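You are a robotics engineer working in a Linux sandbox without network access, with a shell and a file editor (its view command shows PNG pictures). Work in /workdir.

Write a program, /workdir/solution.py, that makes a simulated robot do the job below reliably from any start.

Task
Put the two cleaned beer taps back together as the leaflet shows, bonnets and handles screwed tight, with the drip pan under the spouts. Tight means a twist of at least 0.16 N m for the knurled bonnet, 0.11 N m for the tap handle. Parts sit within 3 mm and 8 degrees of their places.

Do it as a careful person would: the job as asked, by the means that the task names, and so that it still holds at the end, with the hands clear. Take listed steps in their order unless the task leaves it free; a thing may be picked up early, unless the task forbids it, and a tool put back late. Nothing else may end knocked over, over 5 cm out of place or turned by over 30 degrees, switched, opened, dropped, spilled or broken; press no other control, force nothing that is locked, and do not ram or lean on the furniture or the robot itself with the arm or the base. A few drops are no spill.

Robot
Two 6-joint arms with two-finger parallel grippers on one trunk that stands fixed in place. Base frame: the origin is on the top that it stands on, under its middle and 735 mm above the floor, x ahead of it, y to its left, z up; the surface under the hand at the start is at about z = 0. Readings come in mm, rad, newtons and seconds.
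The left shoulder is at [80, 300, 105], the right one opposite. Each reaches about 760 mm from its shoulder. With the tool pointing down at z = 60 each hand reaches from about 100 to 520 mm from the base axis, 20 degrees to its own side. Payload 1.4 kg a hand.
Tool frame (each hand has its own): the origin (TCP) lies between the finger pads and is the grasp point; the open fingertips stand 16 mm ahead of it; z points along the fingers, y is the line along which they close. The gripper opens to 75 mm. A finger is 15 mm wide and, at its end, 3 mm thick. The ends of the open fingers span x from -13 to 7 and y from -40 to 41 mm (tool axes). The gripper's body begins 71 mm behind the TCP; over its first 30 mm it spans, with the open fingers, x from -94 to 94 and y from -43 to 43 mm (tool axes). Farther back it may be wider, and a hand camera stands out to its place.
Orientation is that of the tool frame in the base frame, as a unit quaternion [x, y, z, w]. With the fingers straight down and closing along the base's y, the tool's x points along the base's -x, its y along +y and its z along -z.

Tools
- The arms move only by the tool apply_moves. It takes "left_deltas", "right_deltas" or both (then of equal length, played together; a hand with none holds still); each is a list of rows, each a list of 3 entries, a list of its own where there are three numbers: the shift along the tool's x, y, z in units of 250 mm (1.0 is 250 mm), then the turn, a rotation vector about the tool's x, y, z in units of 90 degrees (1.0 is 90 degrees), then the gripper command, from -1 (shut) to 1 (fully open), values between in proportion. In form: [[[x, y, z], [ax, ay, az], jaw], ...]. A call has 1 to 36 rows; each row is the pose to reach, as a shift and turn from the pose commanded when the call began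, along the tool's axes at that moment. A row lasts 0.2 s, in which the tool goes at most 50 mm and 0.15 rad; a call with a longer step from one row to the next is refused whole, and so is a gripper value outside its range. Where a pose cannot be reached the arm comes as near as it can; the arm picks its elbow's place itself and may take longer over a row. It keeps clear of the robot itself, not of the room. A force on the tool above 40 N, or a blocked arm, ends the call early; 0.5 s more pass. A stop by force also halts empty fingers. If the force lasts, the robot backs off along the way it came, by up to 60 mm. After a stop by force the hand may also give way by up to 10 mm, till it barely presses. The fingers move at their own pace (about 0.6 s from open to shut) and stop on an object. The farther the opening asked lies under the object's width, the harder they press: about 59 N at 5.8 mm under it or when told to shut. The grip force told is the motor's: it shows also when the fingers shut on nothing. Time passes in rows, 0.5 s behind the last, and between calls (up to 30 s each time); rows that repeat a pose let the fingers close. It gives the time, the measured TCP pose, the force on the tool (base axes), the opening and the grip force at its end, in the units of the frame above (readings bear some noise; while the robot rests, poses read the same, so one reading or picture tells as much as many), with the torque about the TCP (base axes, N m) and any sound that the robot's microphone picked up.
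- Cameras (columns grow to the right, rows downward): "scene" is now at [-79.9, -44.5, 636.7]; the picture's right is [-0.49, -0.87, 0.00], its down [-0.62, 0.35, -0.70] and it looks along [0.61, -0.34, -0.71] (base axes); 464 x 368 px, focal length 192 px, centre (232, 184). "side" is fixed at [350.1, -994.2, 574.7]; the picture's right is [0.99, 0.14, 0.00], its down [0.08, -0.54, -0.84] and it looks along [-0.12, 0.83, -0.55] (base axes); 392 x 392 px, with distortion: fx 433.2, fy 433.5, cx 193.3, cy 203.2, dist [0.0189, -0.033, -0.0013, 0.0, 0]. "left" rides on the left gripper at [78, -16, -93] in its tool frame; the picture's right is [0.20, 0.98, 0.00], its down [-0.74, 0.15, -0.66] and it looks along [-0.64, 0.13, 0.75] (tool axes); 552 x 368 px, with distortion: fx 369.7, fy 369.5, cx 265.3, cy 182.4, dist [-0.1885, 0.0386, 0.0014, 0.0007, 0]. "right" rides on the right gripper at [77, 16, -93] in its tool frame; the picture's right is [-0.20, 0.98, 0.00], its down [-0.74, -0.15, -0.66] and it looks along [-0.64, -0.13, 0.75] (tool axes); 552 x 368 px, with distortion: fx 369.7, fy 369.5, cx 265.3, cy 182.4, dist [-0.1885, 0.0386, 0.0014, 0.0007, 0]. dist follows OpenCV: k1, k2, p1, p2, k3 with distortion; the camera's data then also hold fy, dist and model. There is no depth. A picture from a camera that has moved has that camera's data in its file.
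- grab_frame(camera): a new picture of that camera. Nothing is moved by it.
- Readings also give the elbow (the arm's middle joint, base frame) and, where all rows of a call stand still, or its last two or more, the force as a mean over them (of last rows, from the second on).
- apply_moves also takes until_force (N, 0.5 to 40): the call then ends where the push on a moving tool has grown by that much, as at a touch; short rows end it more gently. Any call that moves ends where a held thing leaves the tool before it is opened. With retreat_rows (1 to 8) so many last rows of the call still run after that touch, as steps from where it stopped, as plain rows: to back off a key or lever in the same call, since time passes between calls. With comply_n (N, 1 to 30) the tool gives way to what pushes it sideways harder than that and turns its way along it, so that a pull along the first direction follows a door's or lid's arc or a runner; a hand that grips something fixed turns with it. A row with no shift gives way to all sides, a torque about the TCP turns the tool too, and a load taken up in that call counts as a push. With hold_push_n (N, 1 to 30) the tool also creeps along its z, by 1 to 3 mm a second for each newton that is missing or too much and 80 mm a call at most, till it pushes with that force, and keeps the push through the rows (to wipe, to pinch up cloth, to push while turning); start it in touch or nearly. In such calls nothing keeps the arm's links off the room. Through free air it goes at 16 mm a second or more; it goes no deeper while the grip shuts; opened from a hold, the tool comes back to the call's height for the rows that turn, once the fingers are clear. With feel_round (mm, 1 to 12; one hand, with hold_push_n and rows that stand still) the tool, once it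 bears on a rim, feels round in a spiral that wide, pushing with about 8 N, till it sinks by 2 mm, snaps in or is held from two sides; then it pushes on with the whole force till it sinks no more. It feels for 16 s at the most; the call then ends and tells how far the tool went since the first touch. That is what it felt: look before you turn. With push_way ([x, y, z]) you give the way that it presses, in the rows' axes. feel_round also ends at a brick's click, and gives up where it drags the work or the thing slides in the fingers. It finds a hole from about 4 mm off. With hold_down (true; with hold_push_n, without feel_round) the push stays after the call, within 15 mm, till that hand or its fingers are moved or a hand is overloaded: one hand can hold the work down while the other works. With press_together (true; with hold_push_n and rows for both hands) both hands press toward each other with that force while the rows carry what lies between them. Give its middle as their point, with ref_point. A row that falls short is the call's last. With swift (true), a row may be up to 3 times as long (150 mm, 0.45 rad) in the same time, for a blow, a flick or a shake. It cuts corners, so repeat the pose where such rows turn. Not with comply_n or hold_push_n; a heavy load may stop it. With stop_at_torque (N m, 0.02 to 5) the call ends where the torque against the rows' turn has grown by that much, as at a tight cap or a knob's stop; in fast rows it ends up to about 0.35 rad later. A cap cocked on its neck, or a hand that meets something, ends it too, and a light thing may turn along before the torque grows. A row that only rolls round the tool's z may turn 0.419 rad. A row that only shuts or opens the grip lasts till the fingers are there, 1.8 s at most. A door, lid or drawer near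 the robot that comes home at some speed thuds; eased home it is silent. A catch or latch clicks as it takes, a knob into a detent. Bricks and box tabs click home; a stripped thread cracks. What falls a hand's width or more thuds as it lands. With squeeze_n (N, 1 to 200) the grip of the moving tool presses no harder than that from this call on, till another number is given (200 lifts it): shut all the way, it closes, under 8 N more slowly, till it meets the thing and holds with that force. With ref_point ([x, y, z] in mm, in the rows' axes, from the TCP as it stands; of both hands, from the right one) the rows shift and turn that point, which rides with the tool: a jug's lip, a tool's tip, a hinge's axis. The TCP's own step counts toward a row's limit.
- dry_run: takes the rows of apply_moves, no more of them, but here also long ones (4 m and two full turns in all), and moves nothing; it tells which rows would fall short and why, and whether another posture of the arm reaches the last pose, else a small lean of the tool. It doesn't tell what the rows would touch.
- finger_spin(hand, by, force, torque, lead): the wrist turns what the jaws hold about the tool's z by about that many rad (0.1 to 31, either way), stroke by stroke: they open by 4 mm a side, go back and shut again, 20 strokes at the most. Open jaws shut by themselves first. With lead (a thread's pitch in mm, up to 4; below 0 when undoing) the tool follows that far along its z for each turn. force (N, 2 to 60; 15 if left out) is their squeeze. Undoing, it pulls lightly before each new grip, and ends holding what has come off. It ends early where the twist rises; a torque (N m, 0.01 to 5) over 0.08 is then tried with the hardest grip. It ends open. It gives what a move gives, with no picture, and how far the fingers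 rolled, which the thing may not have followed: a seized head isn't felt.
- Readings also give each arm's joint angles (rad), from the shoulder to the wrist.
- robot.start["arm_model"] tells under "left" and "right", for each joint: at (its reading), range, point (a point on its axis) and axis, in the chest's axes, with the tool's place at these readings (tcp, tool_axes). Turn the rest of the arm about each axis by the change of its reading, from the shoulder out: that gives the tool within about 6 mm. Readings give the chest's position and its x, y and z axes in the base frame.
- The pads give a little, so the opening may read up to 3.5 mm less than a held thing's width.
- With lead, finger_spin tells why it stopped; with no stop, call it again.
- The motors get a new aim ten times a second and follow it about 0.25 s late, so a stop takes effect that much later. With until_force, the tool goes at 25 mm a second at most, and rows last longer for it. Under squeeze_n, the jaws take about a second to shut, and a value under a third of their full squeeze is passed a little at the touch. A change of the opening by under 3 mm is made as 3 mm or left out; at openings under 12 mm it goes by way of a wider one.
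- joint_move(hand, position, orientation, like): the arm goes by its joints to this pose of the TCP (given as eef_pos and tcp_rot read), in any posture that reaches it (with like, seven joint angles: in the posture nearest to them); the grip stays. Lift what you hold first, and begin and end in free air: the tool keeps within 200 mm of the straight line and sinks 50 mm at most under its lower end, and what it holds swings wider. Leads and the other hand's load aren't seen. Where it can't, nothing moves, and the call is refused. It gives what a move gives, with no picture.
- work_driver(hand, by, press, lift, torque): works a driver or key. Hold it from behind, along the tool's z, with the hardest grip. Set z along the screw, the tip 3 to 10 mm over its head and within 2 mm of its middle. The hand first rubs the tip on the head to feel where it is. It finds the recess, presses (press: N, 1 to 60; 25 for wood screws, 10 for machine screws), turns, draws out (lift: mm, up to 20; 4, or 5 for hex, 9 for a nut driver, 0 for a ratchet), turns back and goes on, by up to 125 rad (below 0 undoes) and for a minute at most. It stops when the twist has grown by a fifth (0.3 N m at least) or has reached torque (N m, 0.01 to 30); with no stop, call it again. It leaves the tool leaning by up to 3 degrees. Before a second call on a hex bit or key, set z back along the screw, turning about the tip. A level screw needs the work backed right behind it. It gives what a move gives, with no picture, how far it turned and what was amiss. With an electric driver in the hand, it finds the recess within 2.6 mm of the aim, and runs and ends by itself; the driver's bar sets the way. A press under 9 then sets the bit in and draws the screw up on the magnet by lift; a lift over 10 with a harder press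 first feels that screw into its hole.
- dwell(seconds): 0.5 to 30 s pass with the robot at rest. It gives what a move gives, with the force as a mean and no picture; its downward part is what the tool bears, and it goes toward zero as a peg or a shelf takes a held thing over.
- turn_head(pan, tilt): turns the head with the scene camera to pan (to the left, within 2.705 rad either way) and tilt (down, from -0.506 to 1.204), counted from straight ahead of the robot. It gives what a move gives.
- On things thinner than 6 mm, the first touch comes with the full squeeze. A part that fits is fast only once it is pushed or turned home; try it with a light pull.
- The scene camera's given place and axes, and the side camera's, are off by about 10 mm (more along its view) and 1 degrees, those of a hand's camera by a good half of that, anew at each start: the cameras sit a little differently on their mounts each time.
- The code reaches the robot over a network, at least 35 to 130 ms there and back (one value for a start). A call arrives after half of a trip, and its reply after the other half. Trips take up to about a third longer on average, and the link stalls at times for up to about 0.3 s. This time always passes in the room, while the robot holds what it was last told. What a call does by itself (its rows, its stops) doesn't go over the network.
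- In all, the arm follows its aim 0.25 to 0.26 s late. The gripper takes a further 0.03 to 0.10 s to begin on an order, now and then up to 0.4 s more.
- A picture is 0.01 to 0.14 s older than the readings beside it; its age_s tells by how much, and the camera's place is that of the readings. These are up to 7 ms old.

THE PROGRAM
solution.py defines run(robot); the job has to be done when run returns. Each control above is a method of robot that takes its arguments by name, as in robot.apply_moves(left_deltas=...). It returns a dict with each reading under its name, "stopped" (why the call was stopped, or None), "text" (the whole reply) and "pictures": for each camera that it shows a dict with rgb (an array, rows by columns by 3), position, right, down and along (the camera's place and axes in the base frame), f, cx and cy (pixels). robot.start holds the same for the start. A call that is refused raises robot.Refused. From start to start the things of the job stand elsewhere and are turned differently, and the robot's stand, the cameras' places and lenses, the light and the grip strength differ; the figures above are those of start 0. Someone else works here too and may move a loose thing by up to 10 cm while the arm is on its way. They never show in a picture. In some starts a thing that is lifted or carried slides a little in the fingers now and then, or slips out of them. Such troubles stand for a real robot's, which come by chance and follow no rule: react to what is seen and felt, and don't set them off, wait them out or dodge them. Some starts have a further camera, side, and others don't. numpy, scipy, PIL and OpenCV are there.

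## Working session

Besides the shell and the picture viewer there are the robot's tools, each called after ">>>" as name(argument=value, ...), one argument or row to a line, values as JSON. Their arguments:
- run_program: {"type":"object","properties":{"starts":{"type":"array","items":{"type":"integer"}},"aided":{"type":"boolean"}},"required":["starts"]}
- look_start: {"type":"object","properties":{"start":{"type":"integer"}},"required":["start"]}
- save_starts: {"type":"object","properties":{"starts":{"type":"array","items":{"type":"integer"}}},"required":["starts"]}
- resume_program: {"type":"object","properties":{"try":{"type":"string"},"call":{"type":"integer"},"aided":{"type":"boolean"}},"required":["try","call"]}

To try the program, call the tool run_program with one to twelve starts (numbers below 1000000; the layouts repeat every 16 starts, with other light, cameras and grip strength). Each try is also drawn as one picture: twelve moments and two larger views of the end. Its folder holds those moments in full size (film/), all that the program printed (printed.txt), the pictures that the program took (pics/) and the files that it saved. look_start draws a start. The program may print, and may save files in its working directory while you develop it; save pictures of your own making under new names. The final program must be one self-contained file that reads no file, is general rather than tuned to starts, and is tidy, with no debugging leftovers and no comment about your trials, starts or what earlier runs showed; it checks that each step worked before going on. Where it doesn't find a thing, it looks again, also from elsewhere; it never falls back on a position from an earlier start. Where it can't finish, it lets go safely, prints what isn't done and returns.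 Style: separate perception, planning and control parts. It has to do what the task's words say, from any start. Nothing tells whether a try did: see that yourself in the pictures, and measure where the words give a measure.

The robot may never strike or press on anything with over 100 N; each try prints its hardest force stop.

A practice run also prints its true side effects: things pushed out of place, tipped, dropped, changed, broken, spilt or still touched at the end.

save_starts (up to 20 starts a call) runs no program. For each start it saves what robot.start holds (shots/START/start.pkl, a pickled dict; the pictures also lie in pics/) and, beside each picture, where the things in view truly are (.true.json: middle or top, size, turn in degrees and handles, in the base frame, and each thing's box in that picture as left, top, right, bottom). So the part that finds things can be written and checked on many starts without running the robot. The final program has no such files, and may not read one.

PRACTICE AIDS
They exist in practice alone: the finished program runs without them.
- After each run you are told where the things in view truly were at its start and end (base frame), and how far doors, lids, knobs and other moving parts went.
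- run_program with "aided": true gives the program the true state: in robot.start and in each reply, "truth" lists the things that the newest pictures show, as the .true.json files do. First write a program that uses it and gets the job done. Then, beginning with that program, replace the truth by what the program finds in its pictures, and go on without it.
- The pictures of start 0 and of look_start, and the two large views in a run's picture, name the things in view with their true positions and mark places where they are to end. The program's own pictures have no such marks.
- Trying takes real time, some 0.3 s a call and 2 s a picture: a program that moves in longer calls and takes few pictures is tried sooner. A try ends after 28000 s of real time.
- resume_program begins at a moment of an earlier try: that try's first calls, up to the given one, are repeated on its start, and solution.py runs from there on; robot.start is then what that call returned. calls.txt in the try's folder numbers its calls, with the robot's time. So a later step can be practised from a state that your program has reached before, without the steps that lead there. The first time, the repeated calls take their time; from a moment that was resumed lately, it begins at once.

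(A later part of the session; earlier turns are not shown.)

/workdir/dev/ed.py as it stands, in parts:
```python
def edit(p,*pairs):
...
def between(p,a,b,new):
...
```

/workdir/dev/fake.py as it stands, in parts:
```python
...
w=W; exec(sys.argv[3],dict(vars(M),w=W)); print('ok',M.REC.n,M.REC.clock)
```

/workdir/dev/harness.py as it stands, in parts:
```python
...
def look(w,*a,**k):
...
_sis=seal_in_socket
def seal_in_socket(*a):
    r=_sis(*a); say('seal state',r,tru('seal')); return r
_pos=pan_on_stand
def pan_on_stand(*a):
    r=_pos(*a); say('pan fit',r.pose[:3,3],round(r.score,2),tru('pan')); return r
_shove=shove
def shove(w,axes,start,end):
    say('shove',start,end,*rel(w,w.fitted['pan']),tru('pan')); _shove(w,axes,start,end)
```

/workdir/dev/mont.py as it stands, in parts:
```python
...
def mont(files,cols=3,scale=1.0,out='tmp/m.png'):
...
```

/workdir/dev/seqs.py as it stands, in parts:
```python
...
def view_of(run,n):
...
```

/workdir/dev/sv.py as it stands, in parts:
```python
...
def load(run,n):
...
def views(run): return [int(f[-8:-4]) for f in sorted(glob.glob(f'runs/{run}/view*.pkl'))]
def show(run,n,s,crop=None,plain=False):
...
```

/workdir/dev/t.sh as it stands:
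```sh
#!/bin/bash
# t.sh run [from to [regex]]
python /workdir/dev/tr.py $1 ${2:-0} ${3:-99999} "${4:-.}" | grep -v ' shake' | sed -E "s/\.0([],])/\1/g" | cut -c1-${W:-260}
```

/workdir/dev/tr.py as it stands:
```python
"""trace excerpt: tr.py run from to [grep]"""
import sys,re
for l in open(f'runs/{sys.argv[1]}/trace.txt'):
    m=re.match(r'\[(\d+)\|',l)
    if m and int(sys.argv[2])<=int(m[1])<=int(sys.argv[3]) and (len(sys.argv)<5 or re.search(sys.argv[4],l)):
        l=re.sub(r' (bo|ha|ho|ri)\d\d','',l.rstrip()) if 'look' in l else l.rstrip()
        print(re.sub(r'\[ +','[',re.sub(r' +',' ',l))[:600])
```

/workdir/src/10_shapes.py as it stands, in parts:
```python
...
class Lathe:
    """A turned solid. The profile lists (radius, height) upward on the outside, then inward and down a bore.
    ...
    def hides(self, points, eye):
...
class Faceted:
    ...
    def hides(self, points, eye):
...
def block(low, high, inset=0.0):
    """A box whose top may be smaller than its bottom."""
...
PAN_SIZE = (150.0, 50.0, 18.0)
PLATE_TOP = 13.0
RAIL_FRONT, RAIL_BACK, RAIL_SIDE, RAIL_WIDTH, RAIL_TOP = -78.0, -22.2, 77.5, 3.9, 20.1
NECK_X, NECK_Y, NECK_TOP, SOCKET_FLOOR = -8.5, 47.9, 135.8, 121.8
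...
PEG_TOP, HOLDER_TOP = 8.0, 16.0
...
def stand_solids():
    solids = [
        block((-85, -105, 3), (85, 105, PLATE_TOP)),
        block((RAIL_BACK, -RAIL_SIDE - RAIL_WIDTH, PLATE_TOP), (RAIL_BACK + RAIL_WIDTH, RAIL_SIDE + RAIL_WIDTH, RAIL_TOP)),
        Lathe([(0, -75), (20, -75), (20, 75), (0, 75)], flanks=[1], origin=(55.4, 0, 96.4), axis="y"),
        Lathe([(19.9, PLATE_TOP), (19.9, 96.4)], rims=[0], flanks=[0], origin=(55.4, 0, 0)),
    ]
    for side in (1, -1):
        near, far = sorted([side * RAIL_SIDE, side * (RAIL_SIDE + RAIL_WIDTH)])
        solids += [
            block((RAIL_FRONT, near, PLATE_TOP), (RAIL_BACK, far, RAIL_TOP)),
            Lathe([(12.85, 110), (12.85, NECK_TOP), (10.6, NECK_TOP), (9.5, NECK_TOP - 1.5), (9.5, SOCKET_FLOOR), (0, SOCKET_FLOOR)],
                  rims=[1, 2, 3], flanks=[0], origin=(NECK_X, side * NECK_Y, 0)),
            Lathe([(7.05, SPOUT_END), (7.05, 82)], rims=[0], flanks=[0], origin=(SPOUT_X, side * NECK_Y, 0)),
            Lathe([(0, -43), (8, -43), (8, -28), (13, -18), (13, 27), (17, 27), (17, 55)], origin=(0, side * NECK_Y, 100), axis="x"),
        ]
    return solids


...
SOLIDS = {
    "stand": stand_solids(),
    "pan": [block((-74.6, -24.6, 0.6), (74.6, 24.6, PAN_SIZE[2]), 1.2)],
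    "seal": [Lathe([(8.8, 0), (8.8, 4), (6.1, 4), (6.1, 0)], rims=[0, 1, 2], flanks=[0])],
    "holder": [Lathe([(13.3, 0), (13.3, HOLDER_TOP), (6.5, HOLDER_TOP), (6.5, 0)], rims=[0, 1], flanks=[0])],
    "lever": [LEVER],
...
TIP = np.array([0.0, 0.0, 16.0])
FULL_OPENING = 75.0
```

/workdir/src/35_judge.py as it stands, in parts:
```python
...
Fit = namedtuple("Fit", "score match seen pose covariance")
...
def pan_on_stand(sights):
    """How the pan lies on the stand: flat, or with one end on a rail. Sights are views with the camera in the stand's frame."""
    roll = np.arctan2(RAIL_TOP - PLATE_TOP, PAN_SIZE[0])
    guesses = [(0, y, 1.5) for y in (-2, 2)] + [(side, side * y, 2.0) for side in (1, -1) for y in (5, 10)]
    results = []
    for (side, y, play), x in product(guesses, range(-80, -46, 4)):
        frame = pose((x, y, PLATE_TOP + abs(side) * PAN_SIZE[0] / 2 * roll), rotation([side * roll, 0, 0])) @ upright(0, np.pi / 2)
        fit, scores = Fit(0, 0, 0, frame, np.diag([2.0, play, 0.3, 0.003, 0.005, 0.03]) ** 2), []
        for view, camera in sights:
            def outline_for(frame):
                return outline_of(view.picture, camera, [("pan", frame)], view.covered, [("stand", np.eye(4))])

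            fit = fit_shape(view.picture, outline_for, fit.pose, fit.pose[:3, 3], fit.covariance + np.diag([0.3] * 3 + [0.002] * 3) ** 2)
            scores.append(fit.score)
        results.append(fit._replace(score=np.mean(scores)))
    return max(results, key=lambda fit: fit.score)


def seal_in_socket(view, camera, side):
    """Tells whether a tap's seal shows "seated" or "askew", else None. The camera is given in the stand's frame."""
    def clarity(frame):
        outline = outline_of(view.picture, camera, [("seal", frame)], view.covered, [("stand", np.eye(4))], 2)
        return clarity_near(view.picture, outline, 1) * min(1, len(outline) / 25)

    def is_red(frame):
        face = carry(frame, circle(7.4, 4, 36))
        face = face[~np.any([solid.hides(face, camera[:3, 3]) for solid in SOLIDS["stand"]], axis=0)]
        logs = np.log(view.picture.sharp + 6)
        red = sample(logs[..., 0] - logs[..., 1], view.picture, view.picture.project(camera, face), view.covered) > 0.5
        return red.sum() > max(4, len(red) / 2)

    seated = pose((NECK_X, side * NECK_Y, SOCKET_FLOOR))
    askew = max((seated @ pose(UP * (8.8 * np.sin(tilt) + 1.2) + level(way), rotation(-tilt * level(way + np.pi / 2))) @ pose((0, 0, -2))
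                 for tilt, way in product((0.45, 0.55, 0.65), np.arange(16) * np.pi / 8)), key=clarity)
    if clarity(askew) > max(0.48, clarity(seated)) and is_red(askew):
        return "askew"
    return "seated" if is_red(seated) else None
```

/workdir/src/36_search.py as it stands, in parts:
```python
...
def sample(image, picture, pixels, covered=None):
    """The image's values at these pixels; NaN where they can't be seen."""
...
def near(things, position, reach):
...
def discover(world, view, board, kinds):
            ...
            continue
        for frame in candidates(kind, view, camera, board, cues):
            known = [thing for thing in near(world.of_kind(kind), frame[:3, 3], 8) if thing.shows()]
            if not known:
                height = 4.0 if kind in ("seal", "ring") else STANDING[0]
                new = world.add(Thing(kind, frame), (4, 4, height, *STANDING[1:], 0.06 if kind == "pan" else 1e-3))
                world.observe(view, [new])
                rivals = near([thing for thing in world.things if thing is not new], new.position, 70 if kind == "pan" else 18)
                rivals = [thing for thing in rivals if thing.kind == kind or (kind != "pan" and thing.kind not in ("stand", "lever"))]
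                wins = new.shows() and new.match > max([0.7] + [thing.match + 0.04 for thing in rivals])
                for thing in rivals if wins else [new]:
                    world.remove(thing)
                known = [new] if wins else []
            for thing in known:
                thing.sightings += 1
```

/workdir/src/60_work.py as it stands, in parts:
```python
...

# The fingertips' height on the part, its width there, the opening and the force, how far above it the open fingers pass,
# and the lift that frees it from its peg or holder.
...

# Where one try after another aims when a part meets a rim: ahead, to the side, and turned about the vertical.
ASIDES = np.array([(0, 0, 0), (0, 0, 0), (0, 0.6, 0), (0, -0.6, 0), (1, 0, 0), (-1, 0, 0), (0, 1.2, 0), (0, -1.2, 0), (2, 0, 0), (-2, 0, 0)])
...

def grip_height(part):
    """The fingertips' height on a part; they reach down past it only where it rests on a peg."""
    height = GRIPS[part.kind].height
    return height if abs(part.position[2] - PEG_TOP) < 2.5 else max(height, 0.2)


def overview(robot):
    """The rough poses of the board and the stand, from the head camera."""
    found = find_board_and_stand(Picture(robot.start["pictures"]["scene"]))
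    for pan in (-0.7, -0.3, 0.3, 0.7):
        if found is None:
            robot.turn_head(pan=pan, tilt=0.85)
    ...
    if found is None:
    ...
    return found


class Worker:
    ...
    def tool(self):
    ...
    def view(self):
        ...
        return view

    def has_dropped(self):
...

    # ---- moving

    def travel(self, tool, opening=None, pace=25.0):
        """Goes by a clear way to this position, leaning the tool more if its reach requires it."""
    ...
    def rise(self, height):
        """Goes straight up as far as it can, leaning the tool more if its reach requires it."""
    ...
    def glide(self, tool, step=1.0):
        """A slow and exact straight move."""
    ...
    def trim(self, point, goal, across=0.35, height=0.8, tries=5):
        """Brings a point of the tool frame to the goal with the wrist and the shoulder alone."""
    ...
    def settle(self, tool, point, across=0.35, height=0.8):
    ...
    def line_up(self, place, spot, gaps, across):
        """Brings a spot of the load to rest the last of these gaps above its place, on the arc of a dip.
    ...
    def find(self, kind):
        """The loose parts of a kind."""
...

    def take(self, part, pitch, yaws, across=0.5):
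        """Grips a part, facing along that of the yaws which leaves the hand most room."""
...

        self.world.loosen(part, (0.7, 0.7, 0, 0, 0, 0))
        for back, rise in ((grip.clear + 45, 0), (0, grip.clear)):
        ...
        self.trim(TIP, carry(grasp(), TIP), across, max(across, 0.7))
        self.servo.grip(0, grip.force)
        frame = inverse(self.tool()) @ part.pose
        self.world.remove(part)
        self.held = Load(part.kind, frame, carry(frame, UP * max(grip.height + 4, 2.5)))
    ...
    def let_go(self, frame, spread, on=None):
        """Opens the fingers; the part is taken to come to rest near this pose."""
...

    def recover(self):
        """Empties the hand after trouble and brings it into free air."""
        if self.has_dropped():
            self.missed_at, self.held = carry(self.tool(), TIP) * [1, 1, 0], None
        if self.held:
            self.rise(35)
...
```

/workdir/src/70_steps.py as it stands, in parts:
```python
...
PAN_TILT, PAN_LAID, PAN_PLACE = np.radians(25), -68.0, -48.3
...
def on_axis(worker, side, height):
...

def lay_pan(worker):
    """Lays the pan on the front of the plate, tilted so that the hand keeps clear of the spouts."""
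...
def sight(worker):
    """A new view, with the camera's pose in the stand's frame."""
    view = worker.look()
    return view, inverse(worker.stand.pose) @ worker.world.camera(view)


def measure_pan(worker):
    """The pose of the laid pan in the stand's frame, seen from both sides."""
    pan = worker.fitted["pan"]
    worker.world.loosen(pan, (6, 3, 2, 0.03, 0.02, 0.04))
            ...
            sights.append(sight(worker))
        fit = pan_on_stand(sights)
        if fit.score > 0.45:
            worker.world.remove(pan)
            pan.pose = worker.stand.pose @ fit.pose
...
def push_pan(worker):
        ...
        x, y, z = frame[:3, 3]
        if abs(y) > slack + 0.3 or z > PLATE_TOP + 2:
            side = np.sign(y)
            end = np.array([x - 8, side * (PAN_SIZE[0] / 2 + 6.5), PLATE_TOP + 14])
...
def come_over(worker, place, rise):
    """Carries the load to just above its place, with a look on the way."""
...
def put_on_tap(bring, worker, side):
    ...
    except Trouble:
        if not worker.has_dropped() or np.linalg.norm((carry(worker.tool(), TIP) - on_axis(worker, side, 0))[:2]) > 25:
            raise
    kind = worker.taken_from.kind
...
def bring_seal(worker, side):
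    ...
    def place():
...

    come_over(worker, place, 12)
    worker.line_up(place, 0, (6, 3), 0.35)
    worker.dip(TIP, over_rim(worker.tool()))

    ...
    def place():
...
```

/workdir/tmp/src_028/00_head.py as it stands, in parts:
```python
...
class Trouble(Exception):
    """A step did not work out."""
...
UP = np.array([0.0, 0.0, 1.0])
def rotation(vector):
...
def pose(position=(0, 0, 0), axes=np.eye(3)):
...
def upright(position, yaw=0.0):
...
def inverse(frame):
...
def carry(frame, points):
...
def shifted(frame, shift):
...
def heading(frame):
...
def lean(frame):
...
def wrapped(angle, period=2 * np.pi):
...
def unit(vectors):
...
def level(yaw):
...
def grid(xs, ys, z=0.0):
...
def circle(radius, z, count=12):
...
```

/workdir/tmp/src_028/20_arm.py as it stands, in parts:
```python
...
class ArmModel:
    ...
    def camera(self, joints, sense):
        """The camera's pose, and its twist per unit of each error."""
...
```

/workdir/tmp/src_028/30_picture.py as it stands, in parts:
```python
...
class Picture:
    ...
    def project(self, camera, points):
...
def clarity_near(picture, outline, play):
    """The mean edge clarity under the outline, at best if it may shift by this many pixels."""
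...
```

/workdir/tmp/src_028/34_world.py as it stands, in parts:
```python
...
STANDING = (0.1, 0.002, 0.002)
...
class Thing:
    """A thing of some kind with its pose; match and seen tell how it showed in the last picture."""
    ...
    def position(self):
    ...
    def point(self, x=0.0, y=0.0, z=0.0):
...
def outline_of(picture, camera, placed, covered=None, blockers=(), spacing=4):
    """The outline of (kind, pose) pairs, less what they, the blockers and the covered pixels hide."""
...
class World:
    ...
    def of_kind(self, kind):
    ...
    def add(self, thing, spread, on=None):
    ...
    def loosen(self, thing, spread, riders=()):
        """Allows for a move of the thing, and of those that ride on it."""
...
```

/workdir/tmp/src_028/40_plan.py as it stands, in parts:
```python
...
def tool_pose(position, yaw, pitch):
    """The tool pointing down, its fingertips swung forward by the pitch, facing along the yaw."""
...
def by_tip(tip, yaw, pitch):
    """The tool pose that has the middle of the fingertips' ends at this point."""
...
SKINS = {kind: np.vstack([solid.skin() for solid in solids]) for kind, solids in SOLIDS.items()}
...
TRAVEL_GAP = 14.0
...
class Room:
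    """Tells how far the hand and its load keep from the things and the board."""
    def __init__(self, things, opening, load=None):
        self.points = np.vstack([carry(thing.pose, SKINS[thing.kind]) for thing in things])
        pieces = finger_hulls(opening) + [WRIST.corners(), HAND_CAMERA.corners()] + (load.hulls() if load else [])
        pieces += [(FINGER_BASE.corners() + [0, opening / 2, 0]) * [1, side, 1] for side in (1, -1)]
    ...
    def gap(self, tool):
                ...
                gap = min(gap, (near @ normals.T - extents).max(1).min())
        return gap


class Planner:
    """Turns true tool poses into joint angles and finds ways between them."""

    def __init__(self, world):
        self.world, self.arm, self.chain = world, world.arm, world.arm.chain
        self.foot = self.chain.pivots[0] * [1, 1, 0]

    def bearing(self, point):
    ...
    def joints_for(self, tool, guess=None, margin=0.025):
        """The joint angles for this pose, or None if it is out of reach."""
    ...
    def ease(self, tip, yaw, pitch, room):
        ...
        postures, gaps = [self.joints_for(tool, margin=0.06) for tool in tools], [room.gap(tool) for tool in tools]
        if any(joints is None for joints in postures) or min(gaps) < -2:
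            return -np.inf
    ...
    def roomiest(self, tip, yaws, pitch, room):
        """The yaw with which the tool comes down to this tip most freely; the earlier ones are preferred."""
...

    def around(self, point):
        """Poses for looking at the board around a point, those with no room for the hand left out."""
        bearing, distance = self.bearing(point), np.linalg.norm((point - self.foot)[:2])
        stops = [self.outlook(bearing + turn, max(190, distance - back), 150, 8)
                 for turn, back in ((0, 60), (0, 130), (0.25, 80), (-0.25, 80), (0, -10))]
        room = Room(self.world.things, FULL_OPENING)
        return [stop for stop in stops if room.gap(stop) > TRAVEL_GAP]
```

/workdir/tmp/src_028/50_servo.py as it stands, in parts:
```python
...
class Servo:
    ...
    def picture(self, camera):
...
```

```bash
cd /workdir && export PYTHONPATH=$PYTHONPATH:dev && python dev/ev.py 029 | cut -c1-700; W=170 dev/t.sh 029_start28 42 80; W=170 dev/t.sh 029_start47 130 165
```

```text
029_start28 [38] pan at [288, -588, 18] tilt 0; [39] T: the pan is not where it should be; [57] pan at [263, -267, 18] tilt 0; [59] !! apply_moves ['stopped in row 1 (right hand): the held thing left the tool; the commanded pose is now the measured one']; [60] T: the arm stopped in row 1 (right hand): the held thing left the tool; the commanded pose is now the measured one; [80] T: the pan is not in the fingers; [120] T: a pan was not found
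029_start39 [89] T: forced; [149] T: the seal is not in the fingers
029_start40 [90] T: forced; [153] T: the seal is not in the fingers
029_start43 [94] T: forced; [147] T: the seal is not in the fingers; [163] seal at [268, -90, 11] tilt 1
029_start45 [88] T: forced; [146] T: the seal is not in the fingers
029_start47 [93] T: forced; [148] T: the seal is not in the fingers
[43|62] look [300.6 -540.3 147.3] corr [0. -0.4 0.5 -1.7 -0.7 0.8]
[45|66] look [282.5 -591.1 89.7] corr [0.2 0.5 -0.1 0.6 -1.2 -1.3] pa83
[47|68] look [278.3 -589.8 45.7] corr [-0.1 0.2 0.1 1.1 1.2 1.4] pa77
[48|72] glide err [-0.7 -0.7 -3. 1.7 2.9 -2.1] F [-0.9 0.5 0.6]
[49|72] look [281.3 -594.7 25.8] corr [0.8 -0.6 -0.2 -0.9 -1.7 2. ] pa80
[51|78] trim 2 [-0.12, -0.32, -0.01]
[52|80] grip (0, 25) 49.7 22.5
[53|80] look [280. -595. 22.9] corr [-0. -0.1 -0. -0.1 0. -0.2] held [0.2 -0.1 22.7] [0.2 0.1 -57.3] 0.8 152
[54|82] slide err [1.1 -1.1 9.1 -16.9 -16.5 0.8] F [0. 1. -5.5]
[55|82] look [279.1 -594.7 43.2] corr [0.3 -0.9 -0.5 -3. -0.1 -0.3] held [0.3 -0.1 22.7] [0.2 0.1 -57.3] 0.79 153
[58|94] look [240.6 -271.6 59.5] corr [-2.7 -1.2 -0.9 -9.2 9.9 -2.2] st71 held [0.3 -0.1 26.3] [0.1 0.2 -57.3] 0.52 150
[59|96] !! apply_moves ['stopped in row 1 (right hand): the held thing left the tool; the commanded pose is now the measured one']
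[61|98] grip (30,) 30.0 0.1
[62|100] slide err [-0.9 -0.5 0.4 -1.6 3.9 2.7] F [-3.3 -0.5 -3.6]
[64|105] look [249.2 -271.2 148. ] corr [0.3 -0. -0.1 0. -0.9 1.1] st71
[66|106] look [247.2 -270.2 149.3] corr [-0.1 -0.1 -0.2 0.2 1.1 -1.8] st72
[68|109] look [234.3 -227. 149.9] corr [-0.1 -0.2 0.2 0.4 0.1 -2.1] st71
[70|116] look [256.9 -272.1 89. ] corr [0.1 -0.2 1.3 1.3 -12.6 5.9] st64 pa82
[72|117] look [252.2 -271.4 43.3] corr [-0.4 0.5 -0.4 3.1 2.3 -3.2] st66 pa77
[73|121] glide err [3.1 -1.2 -8.4 -3.6 -10. -2.2] F [-1.8 -0.8 8.6]
[74|121] look [254.8 -271.6 31.3] corr [0.4 0.1 -0.1 0.1 -4.4 -0.2] st67 pa78
[79|136] trim 5 [1.41, -1.03, -13.67]
[80|140] grip (0, 25) 2.2 23.8
[80|140] TROUBLE the pan is not in the fingers <- carry_out lay_pan take look look
[130|242] slide err [1. -0. -0.4 0. 4.2 0.5] F [-8.6 0.6 -5. ]
[132|244] look [329.6 -307.4 192.4] corr [-0.2 0.2 0.7 -0.4 -1.4 1.8] st75 se72
[132|244] seal state seated [('seal', [372, -308, 133], -63, 0, [131, 135])]
[132|244] DONE seal-1 seal [-8.6 -47.8 121.7] [0.1 0. -0.1] 0.72 [('seal', [372, -308, 133], -63, 0, [131, 135])]
[132|244] CHECKPOINT seal1 call 132
[134|250] look [268.6 -107.8 81.1] corr [-1.2 -0.7 -0.9 -3.1 4.5 -1.3] st69 se83
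[136|252] look [271.8 -105.1 38.5] corr [0.1 -0.7 0.2 -1.6 -0.7 -0.8] st71 se80
[137|256] glide err [1.7 0.3 0. 2.6 -3.4 -1.7] F [-3.1 -3.6 0.2]
[138|256] look [275.9 -100.9 19.7] corr [0.8 0.4 -0. 1.4 -1.6 -0.6] st62 se80
[141|264] trim 3 [-0.21, -0.17, -0.09]
[142|266] grip (0, 8) 16.8 6.4
[143|266] look [277. -100.7 19.4] corr [0.2 0.1 -0.3 0.2 0.1 -0.1] st59 held [-0.1 -0. 11.6] [-4.8 -0. -57.1] 0.74 83
[144|268] slide err [-0. -0.4 3.5 4.6 -5.5 -1.1] F [0. -0.2 -4.7]
[145|268] look [277.4 -100.6 35.5] corr [0.3 -0.2 -0.4 0.2 0.3 -1.7] st66 held [-0.1 -0. 11.6] [-4.7 -0.1 -57.1] 0.72 83
[146|270] slide err [1.9 0.2 2.7 7.1 -7.3 -6.6] F [5.4 5.7 0. ]
[146|270] FORCED DROP seal
[147|272] grip (32,) 31.8 0.0
[148|275] grip (0, 20) 0.0 8.3
[148|275] TROUBLE the seal is not in the fingers <- put_on_tap bring_seal take_for_tap look look
[149|276] grip (30,) 30.1 0.0
[150|278] slide err [1.1 0.7 2.4 5. -5.2 -1.2] F [0. 0. -4.]
[152|280] look [222. -152.7 151.3] corr [0.4 1.2 0.8 5.3 -3.7 2.7] st78
[154|282] look [252.1 -126. 81.4] corr [-1.1 -1.5 -0.5 -4.9 4.6 -2.3] st75 pa53 se83
[156|283] look [259. -119.5 33.7] corr [-0.3 0.7 0.2 -0.1 -0.9 6. ] st77 pa57 se82
[157|287] glide err [1.8 0.4 -0.3 2. -0.7 -2.1] F [-1.6 -1.3 -0.4]
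[158|287] look [262.6 -116.6 17. ] corr [0.9 -0.4 -0. 0.1 -1.2 -3.1] st77 pa21 se80
[161|296] trim 3 [0.26, 0.28, -0.29]
[162|298] grip (0, 8) 8.0 11.5
[162|298] TROUBLE the seal is not in the fingers <- take_for_tap take_for_tap take look look
[163|300] grip (30,) 30.1 0.0
[164|302] slide err [0.5 0.5 2. 5.8 -6.3 0.5] F [-0.8 -0.4 -4.6]
```

```bash
cd /workdir && export PYTHONPATH=$PYTHONPATH:dev && W=120 dev/t.sh 029_start28 81 96; grep -h "grip (0, 8)" runs/029*/trace.txt | awk '{printf "%s/%s ", $5,$6}'; python - <<'E'
import pickle
L=pickle.load(open('runs/029_start47/log.pkl','rb'))
print([(n,r['right_opening'],r['right_finger_force']) for n,k,r in L if 141<n<147 and 'right_opening' in r])
for n,k,r in L:
    if 157<n<200 and 'truth' in r and k=='apply_moves': print(n,r['right_opening'],r['right_finger_force'],r['right_ft_force'],[(t['centre'],t['tilt'],t['size']) for t in r['truth'] if 'seal' in t['name'] and t['centre'][2]<100])
E
python dev/sv.py 029_start28 3 0.8 58,74,84,86,88,90
```

```text
[81|142] grip (30,) 29.8 0.1
[82|144] slide err [0. -0.2 0.4 -1.2 1. 0. ] F [-1.1 -2. -3.6]
[84|151] look [247.5 -273.7 149. ] corr [-0.4 -0.9 -0.6 -3.3 4.3 -3.3] st73
[86|153] look [247.5 -274.5 149.5] corr [-0.2 0.2 -0.2 -0.1 1. 2.3] st73
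[88|155] look [235.1 -229.3 149.6] corr [-0.1 -0. 0.1 -0. -0.2 0.6] st73
[90|158] look [249.7 -319.9 150.1] corr [0.5 0.1 0.1 0.2 -1.3 0.5] st73
[92|160] look [286.6 -270.7 149.6] corr [0. -0.5 0.1 -0.5 -0.5 -1.7] st71
[94|162] look [260.1 -277.9 237.1] corr [-0.6 0.8 0.4 1.4 0.2 3.8] st69
[96|163] look [256.2 -282. 194.1] corr [0.1 -0.7 -0.1 -2.5 0.2 -2.3] st71
17.1/7.8 17.0/6.5 16.8/6.7 8.6/8.5 9.0/6.7 7.2/28.2 6.9/57.1 17.0/6.5 17.0/6.3 17.0/9.3 0.7/0.1 7.5/20.7 9.2/6.1 7.5/23.2 17.0/10.9 17.0/10.5 16.7/11.0 0.0/40.3 0.0/39.9 0.0/38.6 0.0/40.4 17.1/7.1 17.1/6.8 16.9/6.8 7.3/20.6 7.5/19.1 8.8/6.1 7.5/17.8 17.1/9.8 17.1/7.2 16.8/6.4 8.0/11.5 9.1/5.5 8.0/9.5 8.4/7.4 [(142, 16.8, 6.4), (144, 16.8, 6.0), (146, 16.8, 6.6)]
159 29.7 0.0 [-1.8, -1.6, -1.8] [([267.0, -115.0, 11.0], 0, [18.0, 18.0, 4.0])]
160 29.7 0.0 [1.4, 2.0, 0.6] [([267.0, -115.0, 11.0], 0, [18.0, 18.0, 4.0])]
161 29.7 0.1 [0.8, -0.2, -0.4] [([267.0, -115.0, 11.0], 0, [18.0, 18.0, 4.0])]
162 8.0 11.5 [-0.4, -0.1, 0.0] [([267.0, -115.0, 11.0], 0, [18.0, 18.0, 4.0])]
163 30.1 0.0 [0.3, -0.5, -0.5] [([267.0, -115.0, 11.0], 0, [18.0, 18.0, 4.0])]
164 30.1 0.1 [-0.8, -0.4, -4.6] [([267.0, -115.0, 11.0], 0, [18.0, 18.0, 4.0])]
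165 74.5 0.2 [-1.1, -0.6, -4.5] [([267.0, -115.0, 11.0], 0, [18.0, 18.0, 4.0])]
167 29.4 0.0 [0.6, 0.6, 2.1] [([267.0, -115.0, 11.0], 0, [18.0, 18.0, 4.0])]
169 29.4 0.0 [-0.6, 0.6, 2.6] [([267.0, -115.0, 11.0], 0, [18.0, 18.0, 4.0])]
171 29.4 0.0 [0.5, -1.8, 1.2] [([267.0, -115.0, 11.0], 0, [18.0, 18.0, 4.0])]
173 29.4 0.0 [-1.1, -2.0, 1.4] [([267.0, -115.0, 11.0], 0, [18.0, 18.0, 4.0])]
174 29.4 0.0 [-0.4, -1.6, -1.4] [([267.0, -115.0, 11.0], 0, [18.0, 18.0, 4.0])]
175 29.4 0.1 [-0.9, -0.9, -1.3] [([267.0, -115.0, 11.0], 0, [18.0, 18.0, 4.0])]
176 29.4 0.0 [1.0, -1.1, -0.1] [([267.0, -115.0, 11.0], 0, [18.0, 18.0, 4.0])]
177 29.4 0.1 [2.1, 0.1, 0.4] [([267.0, -115.0, 11.0], 0, [18.0, 18.0, 4.0])]
178 9.1 5.5 [0.1, 0.2, 0.7] [([267.0, -114.0, 11.0], 0, [18.0, 18.0, 4.0])]
179 30.1 0.1 [0.7, -1.2, -0.1] [([267.0, -114.0, 11.0], 0, [18.0, 18.0, 4.0])]
180 30.1 0.1 [0.1, -1.4, -3.4] [([267.0, -114.0, 11.0], 0, [18.0, 18.0, 4.0])]
181 74.5 0.0 [-1.9, -1.0, -4.0] [([267.0, -114.0, 11.0], 0, [18.0, 18.0, 4.0])]
183 29.7 0.1 [1.3, -0.9, 1.8] [([267.0, -114.0, 11.0], 0, [18.0, 18.0, 4.0])]
185 29.7 0.1 [-0.1, 1.1, 3.5] [([267.0, -114.0, 11.0], 0, [18.0, 18.0, 4.0])]
187 29.7 0.4 [-1.5, 0.2, 0.0] [([267.0, -114.0, 11.0], 0, [18.0, 18.0, 4.0])]
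189 29.7 0.0 [1.0, 0.5, 0.9] [([267.0, -114.0, 11.0], 0, [18.0, 18.0, 4.0])]
190 29.7 0.2 [0.3, 0.7, 2.2] [([267.0, -114.0, 11.0], 0, [18.0, 18.0, 4.0])]
191 29.7 0.0 [0.6, 0.8, 1.2] [([267.0, -114.0, 11.0], 0, [18.0, 18.0, 4.0])]
192 29.7 0.1 [0.6, 0.2, 1.8] [([267.0, -114.0, 11.0], 0, [18.0, 18.0, 4.0])]
193 29.7 1.4 [2.7, 1.4, 1.0] [([267.0, -114.0, 11.0], 0, [18.0, 18.0, 4.0])]
194 8.0 9.5 [1.4, 1.1, 0.6] [([267.0, -114.0, 11.0], 0, [18.0, 18.0, 4.0])]
195 30.1 0.1 [2.5, 0.7, 1.3] [([267.0, -114.0, 11.0], 0, [18.0, 18.0, 4.0])]
196 30.1 0.1 [0.1, 1.2, -3.6] [([267.0, -114.0, 11.0], 0, [18.0, 18.0, 4.0])]
197 74.9 0.1 [-0.9, 0.7, -3.3] [([267.0, -114.0, 11.0], 0, [18.0, 18.0, 4.0])]
199 30.1 0.1 [1.5, 0.6, 2.7] [([267.0, -114.0, 11.0], 0, [18.0, 18.0, 4.0])]
```

View /workdir/tmp/m.png

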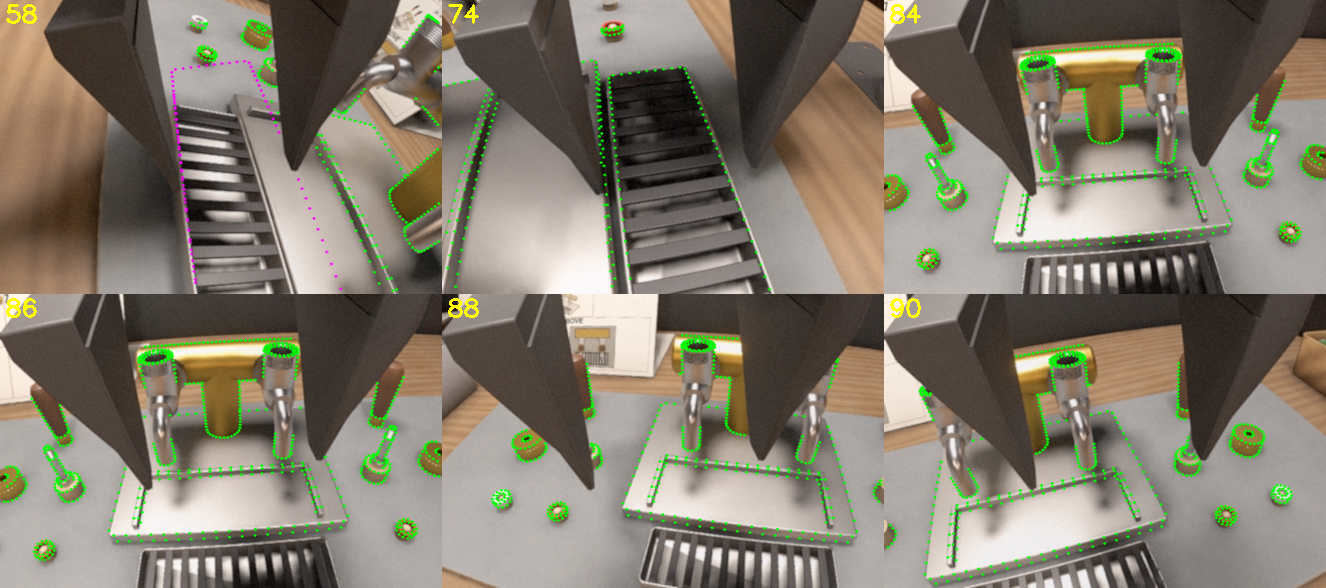

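```bash
cd /workdir && export PYTHONPATH=$PYTHONPATH:dev && W=130 dev/t.sh 029_start43 148 166;  W=130 dev/t.sh 029_start40 154 172; python - <<'E'
from sv import *
mont([show('029_start43',n,2,'tip') for n in [v for v in views('029_start43') if 150<v<163][-3:]]+[show('029_start40',[v for v in views('029_start40') if 150<v<168][-1],2,'tip')],4,1)
E
```

```text
[148|269] grip (30,) 29.9 0.1
[149|271] slide err [0.6 0.6 2.3 0.8 -0.9 0.1] F [0. -0.7 -4.6]
[151|272] look [221.1 -139.6 149.7] corr [0.6 1.6 0.2 2.3 -3.6 2.9] st78
[153|274] look [252.6 -109.5 80. ] corr [-0.9 -1.4 0.3 -4. 2.2 0.1] st77 se59
[155|276] look [254.8 -106.7 37.6] corr [-0.3 -0.2 -0.2 -1. 1.2 0. ] st72 se52
[156|279] glide err [1.3 1.3 -6.9 0.5 -0.4 4.9] F [-0.4 -1.5 5.7]
[157|279] look [257.2 -103.6 27.6] corr [0.5 0.4 0.4 2.3 -1.5 -0.4] st74 se51
[162|294] trim 5 [0.57, 0.96, -7.12]
[163|296] grip (0, 8) 0.0 40.3
[163|296] TROUBLE the seal is not in the fingers <- take_for_tap take_for_tap take look look
[164|297] grip (30,) 29.9 0.0
[165|300] slide err [1. -0.6 2.6 0.3 -3.6 -0.2] F [-0.3 -0.8 -3.9]
[154|276] grip (30,) 29.9 0.0
[155|278] slide err [-0.8 -0.9 1.8 1.3 -1.6 -0.8] F [0.1 0.7 -4.4]
[157|280] look [254. -155. 150.1] corr [0.5 0.8 0.5 3.1 -2.8 3.2] st77
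[159|282] look [282.9 -132.8 81.6] corr [-1.3 -1. -0. -2.8 3.7 -2.1] st72 se82
[161|283] look [293.8 -125.5 34.7] corr [-0.1 0.2 0.3 0.3 -1.4 1.9] st79 se82
[162|287] glide err [3. 0.9 -7.8 1.5 -4.8 -0.6] F [0.2 -1. 6.7]
[163|287] look [296.1 -123.3 23.7] corr [0.5 0.5 -0.2 1. -1.4 0.5] st78 se81
[168|301] trim 5 [2.03, 0.55, -7.67]
[169|303] grip (0, 8) 0.7 0.1
[169|303] TROUBLE the seal is not in the fingers <- take_for_tap take_for_tap take look look
[170|304] grip (30,) 29.9 0.1
[171|307] slide err [-0.1 0.2 2.7 1.3 -2.9 1.9] F [-0.5 -0.7 -4. ]
```

View /workdir/tmp/m.png

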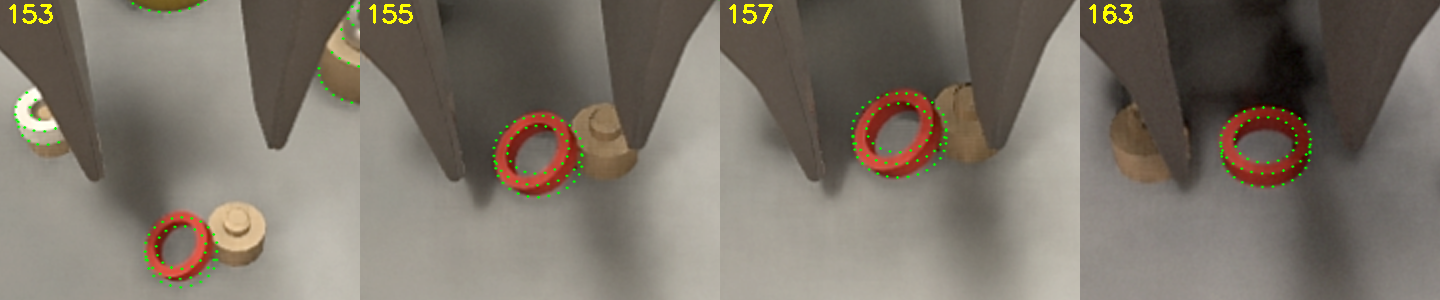

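```bash
cd /workdir && export PYTHONPATH=$PYTHONPATH:dev && cat > tmp/q.py <<'E'
for tilt in (25,15,8,0):
    axes = rotation([0, -np.radians(tilt), 0]) @ tool_pose(0, np.pi/2, 0)[:3, :3]
    print(tilt,[x for x in range(-190,-80,6) if all(w.plan.joints_for(w.stand.pose@pose(np.array([x,0,8.])-axes@TIP-b*axes[:,2],axes)) is not None for b in (0,32))][:1])
p=w.stand.point(-125)
b=w.plan.bearing(p)
for turn in (0,.6,-.6,1.1,-1.1,1.4,-1.4):
    print(turn,[(back,h,pi) for back in (20,60,110) for h in (110,150) for pi in (0,) if w.plan.joints_for(tool_pose(p-back*level(b+turn)+UP*h,b+turn,np.radians(pi))) is not None])
E
python dev/fake.py 029_start28 pan "$(cat tmp/q.py)"; python dev/fake.py 029_start40 pan "$(cat tmp/q.py)" | head -4
```

```text
25 [-154]
15 [-178]
8 [-190]
0 [-190]
0 [(20, 110, 0), (20, 150, 0)]
0.6 [(20, 110, 0), (20, 150, 0), (60, 110, 0), (60, 150, 0), (110, 110, 0)]
-0.6 [(20, 110, 0), (20, 150, 0), (60, 110, 0), (60, 150, 0), (110, 110, 0)]
1.1 [(20, 110, 0), (20, 150, 0), (60, 110, 0), (60, 150, 0), (110, 110, 0)]
-1.1 [(20, 110, 0), (20, 150, 0), (60, 110, 0), (60, 150, 0), (110, 110, 0)]
1.4 [(20, 110, 0), (20, 150, 0), (60, 110, 0), (60, 150, 0), (110, 110, 0), (110, 150, 0)]
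-1.4 [(20, 110, 0), (20, 150, 0), (60, 110, 0), (60, 150, 0), (110, 110, 0), (110, 150, 0)]
ok 0 0
25 [-172]
15 [-190]
8 [-190]
0 [-190]
```

```bash
cd /workdir && export PYTHONPATH=$PYTHONPATH:dev && python - <<'E'
from ed import *
edit('src/10_shapes.py',
('PLATE_TOP = 13.0\n','PLATE_FRONT, PLATE_TOP = -85.0, 13.0\n'),
('block((-85, -105, 3), (85, 105, PLATE_TOP))','block((PLATE_FRONT, -105, 3), (85, 105, PLATE_TOP))'),
('''    "holder": [''','''    "peg": [Lathe([(7.4, 0), (7.4, PEG_TOP), (3.4, PEG_TOP), (3.4, PEG_TOP + 4), (0, PEG_TOP + 4)])],
    "holder": ['''))
between('src/35_judge.py','def pan_on_stand','        for view, camera in sights','''def pan_poses():
    """The ways in which the pan may lie at the stand, in its frame, each with its play to the side."""
    roll = np.arctan2(RAIL_TOP - PLATE_TOP, PAN_SIZE[0])
    for side in (1, -1):
        for x in range(-84, -46, 4):
            yield pose((x, 2 * side, PLATE_TOP)), 1.5
            for y in (5, 10):
                yield pose((x, y * side, (PLATE_TOP + RAIL_TOP) / 2), rotation([side * roll, 0, 0])), 2.0
        for gap in range(22, 48, 5):
            yield pose((PLATE_FRONT - gap, 3 * side, 0), rotation([0, -np.arctan2(PLATE_TOP, gap), 0])) @ pose((PAN_SIZE[1] / 2, 0, 0)), 2.5
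            yield pose((PLATE_FRONT - gap - 4, 3 * side, 0)), 2.5


def pan_at_stand(sights):
    """How the pan lies: on the plate, with one end on a rail, leaning on the plate's edge, or before it.

    Sights are views with the camera's pose in the stand's frame.
    """
    results = []
    for frame, play in pan_poses():
        fit, scores = Fit(0, 0, 0, frame @ upright(0, np.pi / 2), np.diag([2.0, play, 0.3, 0.003, 0.005, 0.03]) ** 2), []
''')
between('src/35_judge.py','def seal_in_socket','    seated = pose','''def shows_red(picture, camera, frame, covered, solids=()):
    """Whether the face of a seal at this pose is red, where neither the covered pixels nor the solids hide it."""
    face = carry(frame, circle(7.4, 4, 36))
    for solid in solids:
        face = face[~solid.hides(face, camera[:3, 3])]
    logs = np.log(picture.sharp + 6)
    redness = sample(logs[..., 0] - logs[..., 1], picture, picture.project(camera, face), covered)
    return (redness > 0.5).sum() > max(4, np.isfinite(redness).sum() / 2)


def seal_in_socket(view, camera, side):
    """Tells whether a tap's seal shows "seated" or "askew", else None. The camera is given in the stand's frame."""
    def clarity(frame):
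        outline = outline_of(view.picture, camera, [("seal", frame)], view.covered, [("stand", np.eye(4))], 2)
        return clarity_near(view.picture, outline, 1) * min(1, len(outline) / 25)

    def is_red(frame):
        return shows_red(view.picture, camera, frame, view.covered, SOLIDS["stand"])

''')
edit('src/36_search.py',('thing.kind not in ("stand", "lever")','thing.kind not in ("stand", "lever", "peg")'))
edit('src/40_plan.py',
('''        self.points = np.vstack([carry(thing.pose, SKINS[thing.kind]) for thing in things])
''','''        self.things, self.points = things, np.vstack([carry(thing.pose, SKINS[thing.kind]) for thing in things])
        self.tips = grid([-7, 0, 8], np.outer([1, -1], [opening / 2 - 0.5, opening / 2 + 5]).ravel(), TIP[2])
'''),
('''        return gap


class Planner''','''        return gap

    def stops_tips(self, tool):
        """Whether a fingertip lies in or under a thing."""
        tips, sky = carry(tool, self.tips), tool[:3, 3] + 1000 * UP
        return any(solid.hides(carry(inverse(thing.pose), tips), carry(inverse(thing.pose), sky)).any()
                   for thing in near(self.things, sky, 190) for solid in SOLIDS[thing.kind])


class Planner'''),
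('or min(gaps) < -2:','or min(gaps) < -2 or room.stops_tips(tools[0]):'))
between('src/40_plan.py','    def around','','''    def around(self, point):
        """Poses for looking at the board around a point, less those that are out of reach or leave the hand no room."""
        room, bearing = Room(self.world.things, FULL_OPENING), self.bearing(point)
        stops = [tool_pose(point * [1, 1, 0] - back * level(bearing + turn) + UP * 140, bearing + turn, np.radians(6))
                 for turn, back in ((0, 60), (0, 130), (1, 60), (-1, 60), (0, -10))]
        return [stop for stop in stops if room.gap(stop) > TRAVEL_GAP and self.joints_for(stop, margin=0.05) is not None]


''')
between('src/60_work.py',"# The fingertips' height on the part",'# Where one try','''# The fingertips' height on the part, its width there, the openings asked before and in the grip, the force,
# how far above the grip the open fingers pass, and the lift that frees the part from its peg or holder.
Grip = namedtuple("Grip", "height width opening shut force clear lift")
GRIPS = {
    "pan": Grip(7, 50, 68, 0, 25, 22, 7),
    "seal": Grip(-4.5, 17, 30, 16, 8, 17, 7),
    "lever": Grip(10, 7.5, 30, 0, 20, 42, 14.2),
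    "ring": Grip(-4.5, 17, 30, 0, 12, 19, 7),
    "bonnet": Grip(4, 35, 52, 0, 20, 24, 7),
    "handle": Grip(40, 25, 46, 0, 24, 54, 10),
}

''')
between('src/60_work.py','def grip_height','def overview','''def is_on_peg(part):
    return abs(part.position[2] - PEG_TOP) < 2.5


def grip_height(part):
    """The fingertips' height on a part; they reach down past it only where it rests on a peg."""
    height = GRIPS[part.kind].height
    return height if is_on_peg(part) else max(height, 0.2)


''')
between('src/60_work.py','    def take(self','        self.world.loosen(part, (0.7','''    def room_for(self, part):
        return Room([thing for thing in self.world.things if thing is not part], GRIPS[part.kind].opening)

    def take(self, part, pitch, yaws, across=0.5, higher=0.0):
        """Grips a part, facing along that of the yaws which leaves the hand most room."""
        def tip():
            return part.point(z=grip_height(part) + higher)

        def grasp(rise=0.0):
            return by_tip(tip() + UP * rise, heading(part.pose) + turn, pitch)

        grip, turn = GRIPS[part.kind], self.plan.roomiest(tip(), yaws, pitch, self.room_for(part)) - heading(part.pose)
''')
edit('src/60_work.py',
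('''        self.servo.grip(0, grip.force)
        frame = inverse(self.tool()) @ part.pose
''','''        self.servo.grip(grip.shut, grip.force)
        if is_on_peg(part) and not near(self.world.of_kind("peg"), part.position, 20):
            self.world.add(Thing("peg", upright(part.position * [1, 1, 0])), (1, 1, *STANDING, 1e-3), part)
        frame = inverse(self.tool()) @ part.pose
'''),
('''    def recover(self):
        """Empties the hand after trouble and brings it into free air."""
        if self.has_dropped():
            self.missed_at, self.held = carry(self.tool(), TIP) * [1, 1, 0], None
''','''    def lose(self):
        """Notes that the load is gone from the fingers and may lie somewhere below them."""
        self.missed_at, self.held = carry(self.tool(), TIP), None

    def recover(self):
        """Empties the hand after trouble and brings it into free air."""
        if self.has_dropped():
            self.lose()
'''),
('''    # ---- moving
''','''    def has_dropped_near(self, point, reach):
        return self.has_dropped() and np.linalg.norm((carry(self.tool(), TIP) - point)[:2]) < reach

    # ---- moving
'''))
between('src/70_steps.py','def lay_pan','def shove','''def take_pan(worker):
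    """Takes the pan across its middle. If it lies too near the stand for a finger, it is first drawn away by its rim."""
    pan = worker.find("pan")[0]
    bearing = worker.plan.bearing(pan.position)
    along = wrapped(heading(pan.pose) - bearing, np.pi)
    yaws = bearing + np.array([along, along - np.copysign(np.pi, along)])
    if worker.room_for(pan).stops_tips(by_tip(pan.point(z=grip_height(pan)), yaws[0], 0)):
        worker.take(pan, 0, yaws, 0.7, PLATE_TOP + 1.5 - grip_height(pan))
        worker.glide(shifted(worker.tool(), 18 * unit((pan.position - worker.stand.position) * [1, 1, 0])), 1.5)
        frame = worker.tool() @ worker.held.pose
        pan = worker.let_go(upright(frame[:3, 3] * [1, 1, 0], heading(frame)), (2, 2, *STANDING, 0.03))
        worker.rise(15)
    worker.take(pan, 0, yaws, 1.0)
    worker.rise(30)
    worker.look()


def bring_pan(worker):
    """Brings the pan onto the front of the plate, tilted so that the hand keeps clear of the spouts."""
    def laid(shift):
        frame = pose((PAN_LAID, 0, PLATE_TOP + (PAN_LAID - PLATE_FRONT) * np.tan(PAN_TILT) + 0.5), rotation([0, -PAN_TILT, 0]))
        options = [worker.stand.pose @ shifted(frame, shift) @ upright(0, yaw) @ inverse(worker.held.pose) for yaw in (np.pi / 2, -np.pi / 2)]
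        return max(options, key=lambda tool: -tool[:3, 0] @ worker.stand.pose[:3, 1])

    take_pan(worker)
    worker.travel(laid((-45, 0, 22)), pace=15)
    worker.look()
    worker.settle(laid((-18, 0, 7)), TIP, 1.5, 2.5)
    worker.look()
    worker.glide(laid((0, 0, 4)))
    worker.look()
    worker.trim(TIP, carry(laid((0, 0, 1)), TIP), 1.0, 1.5, 2)


def lay_pan(worker):
    """Lays the pan down at the stand. One that leaves the fingers early there may still be pushed to its place."""
    try:
        bring_pan(worker)
    except Trouble:
        if not worker.has_dropped_near(worker.stand.point(PAN_LAID), 55):
            raise
    frame = worker.stand.pose @ upright((PAN_LAID, 0, PLATE_TOP), np.pi / 2)
    worker.fitted["pan"] = worker.let_go(frame, (4, 4, 2, 0.03, 0.03, 0.04), worker.stand)
    worker.rise(22)


''')
edit('src/70_steps.py',
('''        fit = pan_on_stand(sights)
        if fit.score > 0.45:
''','''        fit = pan_at_stand(sights)
        if fit.score > 0.45:
'''),
('''        if abs(y) > slack + 0.3 or z > PLATE_TOP + 2:
''','''        if z < 3:
            del worker.fitted["pan"]
            raise Trouble("the pan lies before the plate")
        if lean(frame) > 0.15:
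            shove(worker, np.pi / 2, np.array([x - 36, y, 8]), np.array([PLATE_FRONT - 8, y, 8]))
        elif abs(y) > slack + 0.3 or z > PLATE_TOP + 2:
'''),
('''        if not worker.has_dropped() or np.linalg.norm((carry(worker.tool(), TIP) - on_axis(worker, side, 0))[:2]) > 25:
''','''        if not worker.has_dropped_near(on_axis(worker, side, 0), 25):
'''),
('''    come_over(worker, place, 12)
    worker.line_up(place, 0, (6, 3), 0.35)
''','''    view = worker.look()
    if not shows_red(view.picture, view.mount, worker.held.pose, view.fingers):
        worker.lose()
        raise Trouble("the seal is not in the fingers")
    come_over(worker, place, 12)
    worker.line_up(place, 0, (6, 3), 0.35)
'''))
s=open('dev/harness.py').read().replace('pan_on_stand','pan_at_stand'); open('dev/harness.py','w').write(s)
E
tail -c 300 src/50_servo.py; for f in src/*.py; do tail -c 3 $f | xxd -p; done
cat > dev/red1.py <<'E'
from seqs import *
S=[s for s in pickle.load(open('tmp/seqs2.pkl','rb')) if s[1][0][1][0] in('seal','ring')]
import collections; C=collections.Counter()
for run,c in S:
    n,(k,f)=c[1]; v,m,bl,tool=view_of(run,n); C[k,run[:3],bool(shows_red(v.picture,m,f,v.fingers))]+=1
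print(C)
E
python dev/red1.py
```

```text
       self.sense = self.sense * (1 - chosen)

    def grip(self, opening, force=200):
        self.squeeze = force
        self.play(np.tile(self.command - self.sag, (2, 1)), opening)

    def picture(self, camera):
        return Picture(self.robot.grab_frame(camera=camera)["pictures"][camera])


Counter({('seal', '024', True): 24, ('seal', '028', True): 22, ('ring', '028', False): 18, ('ring', '024', False): 16, ('seal', '026', True): 14, ('ring', '026', False): 14})bash: xxd: command not found
bash: xxd: command not found
bash: xxd: command not found
bash: xxd: command not found
bash: xxd: command not found
bash: xxd: command not found
bash: xxd: command not found
bash: xxd: command not found
bash: xxd: command not found
bash: xxd: command not found
bash: xxd: command not found
bash: xxd: command not found
bash: xxd: command not found
```

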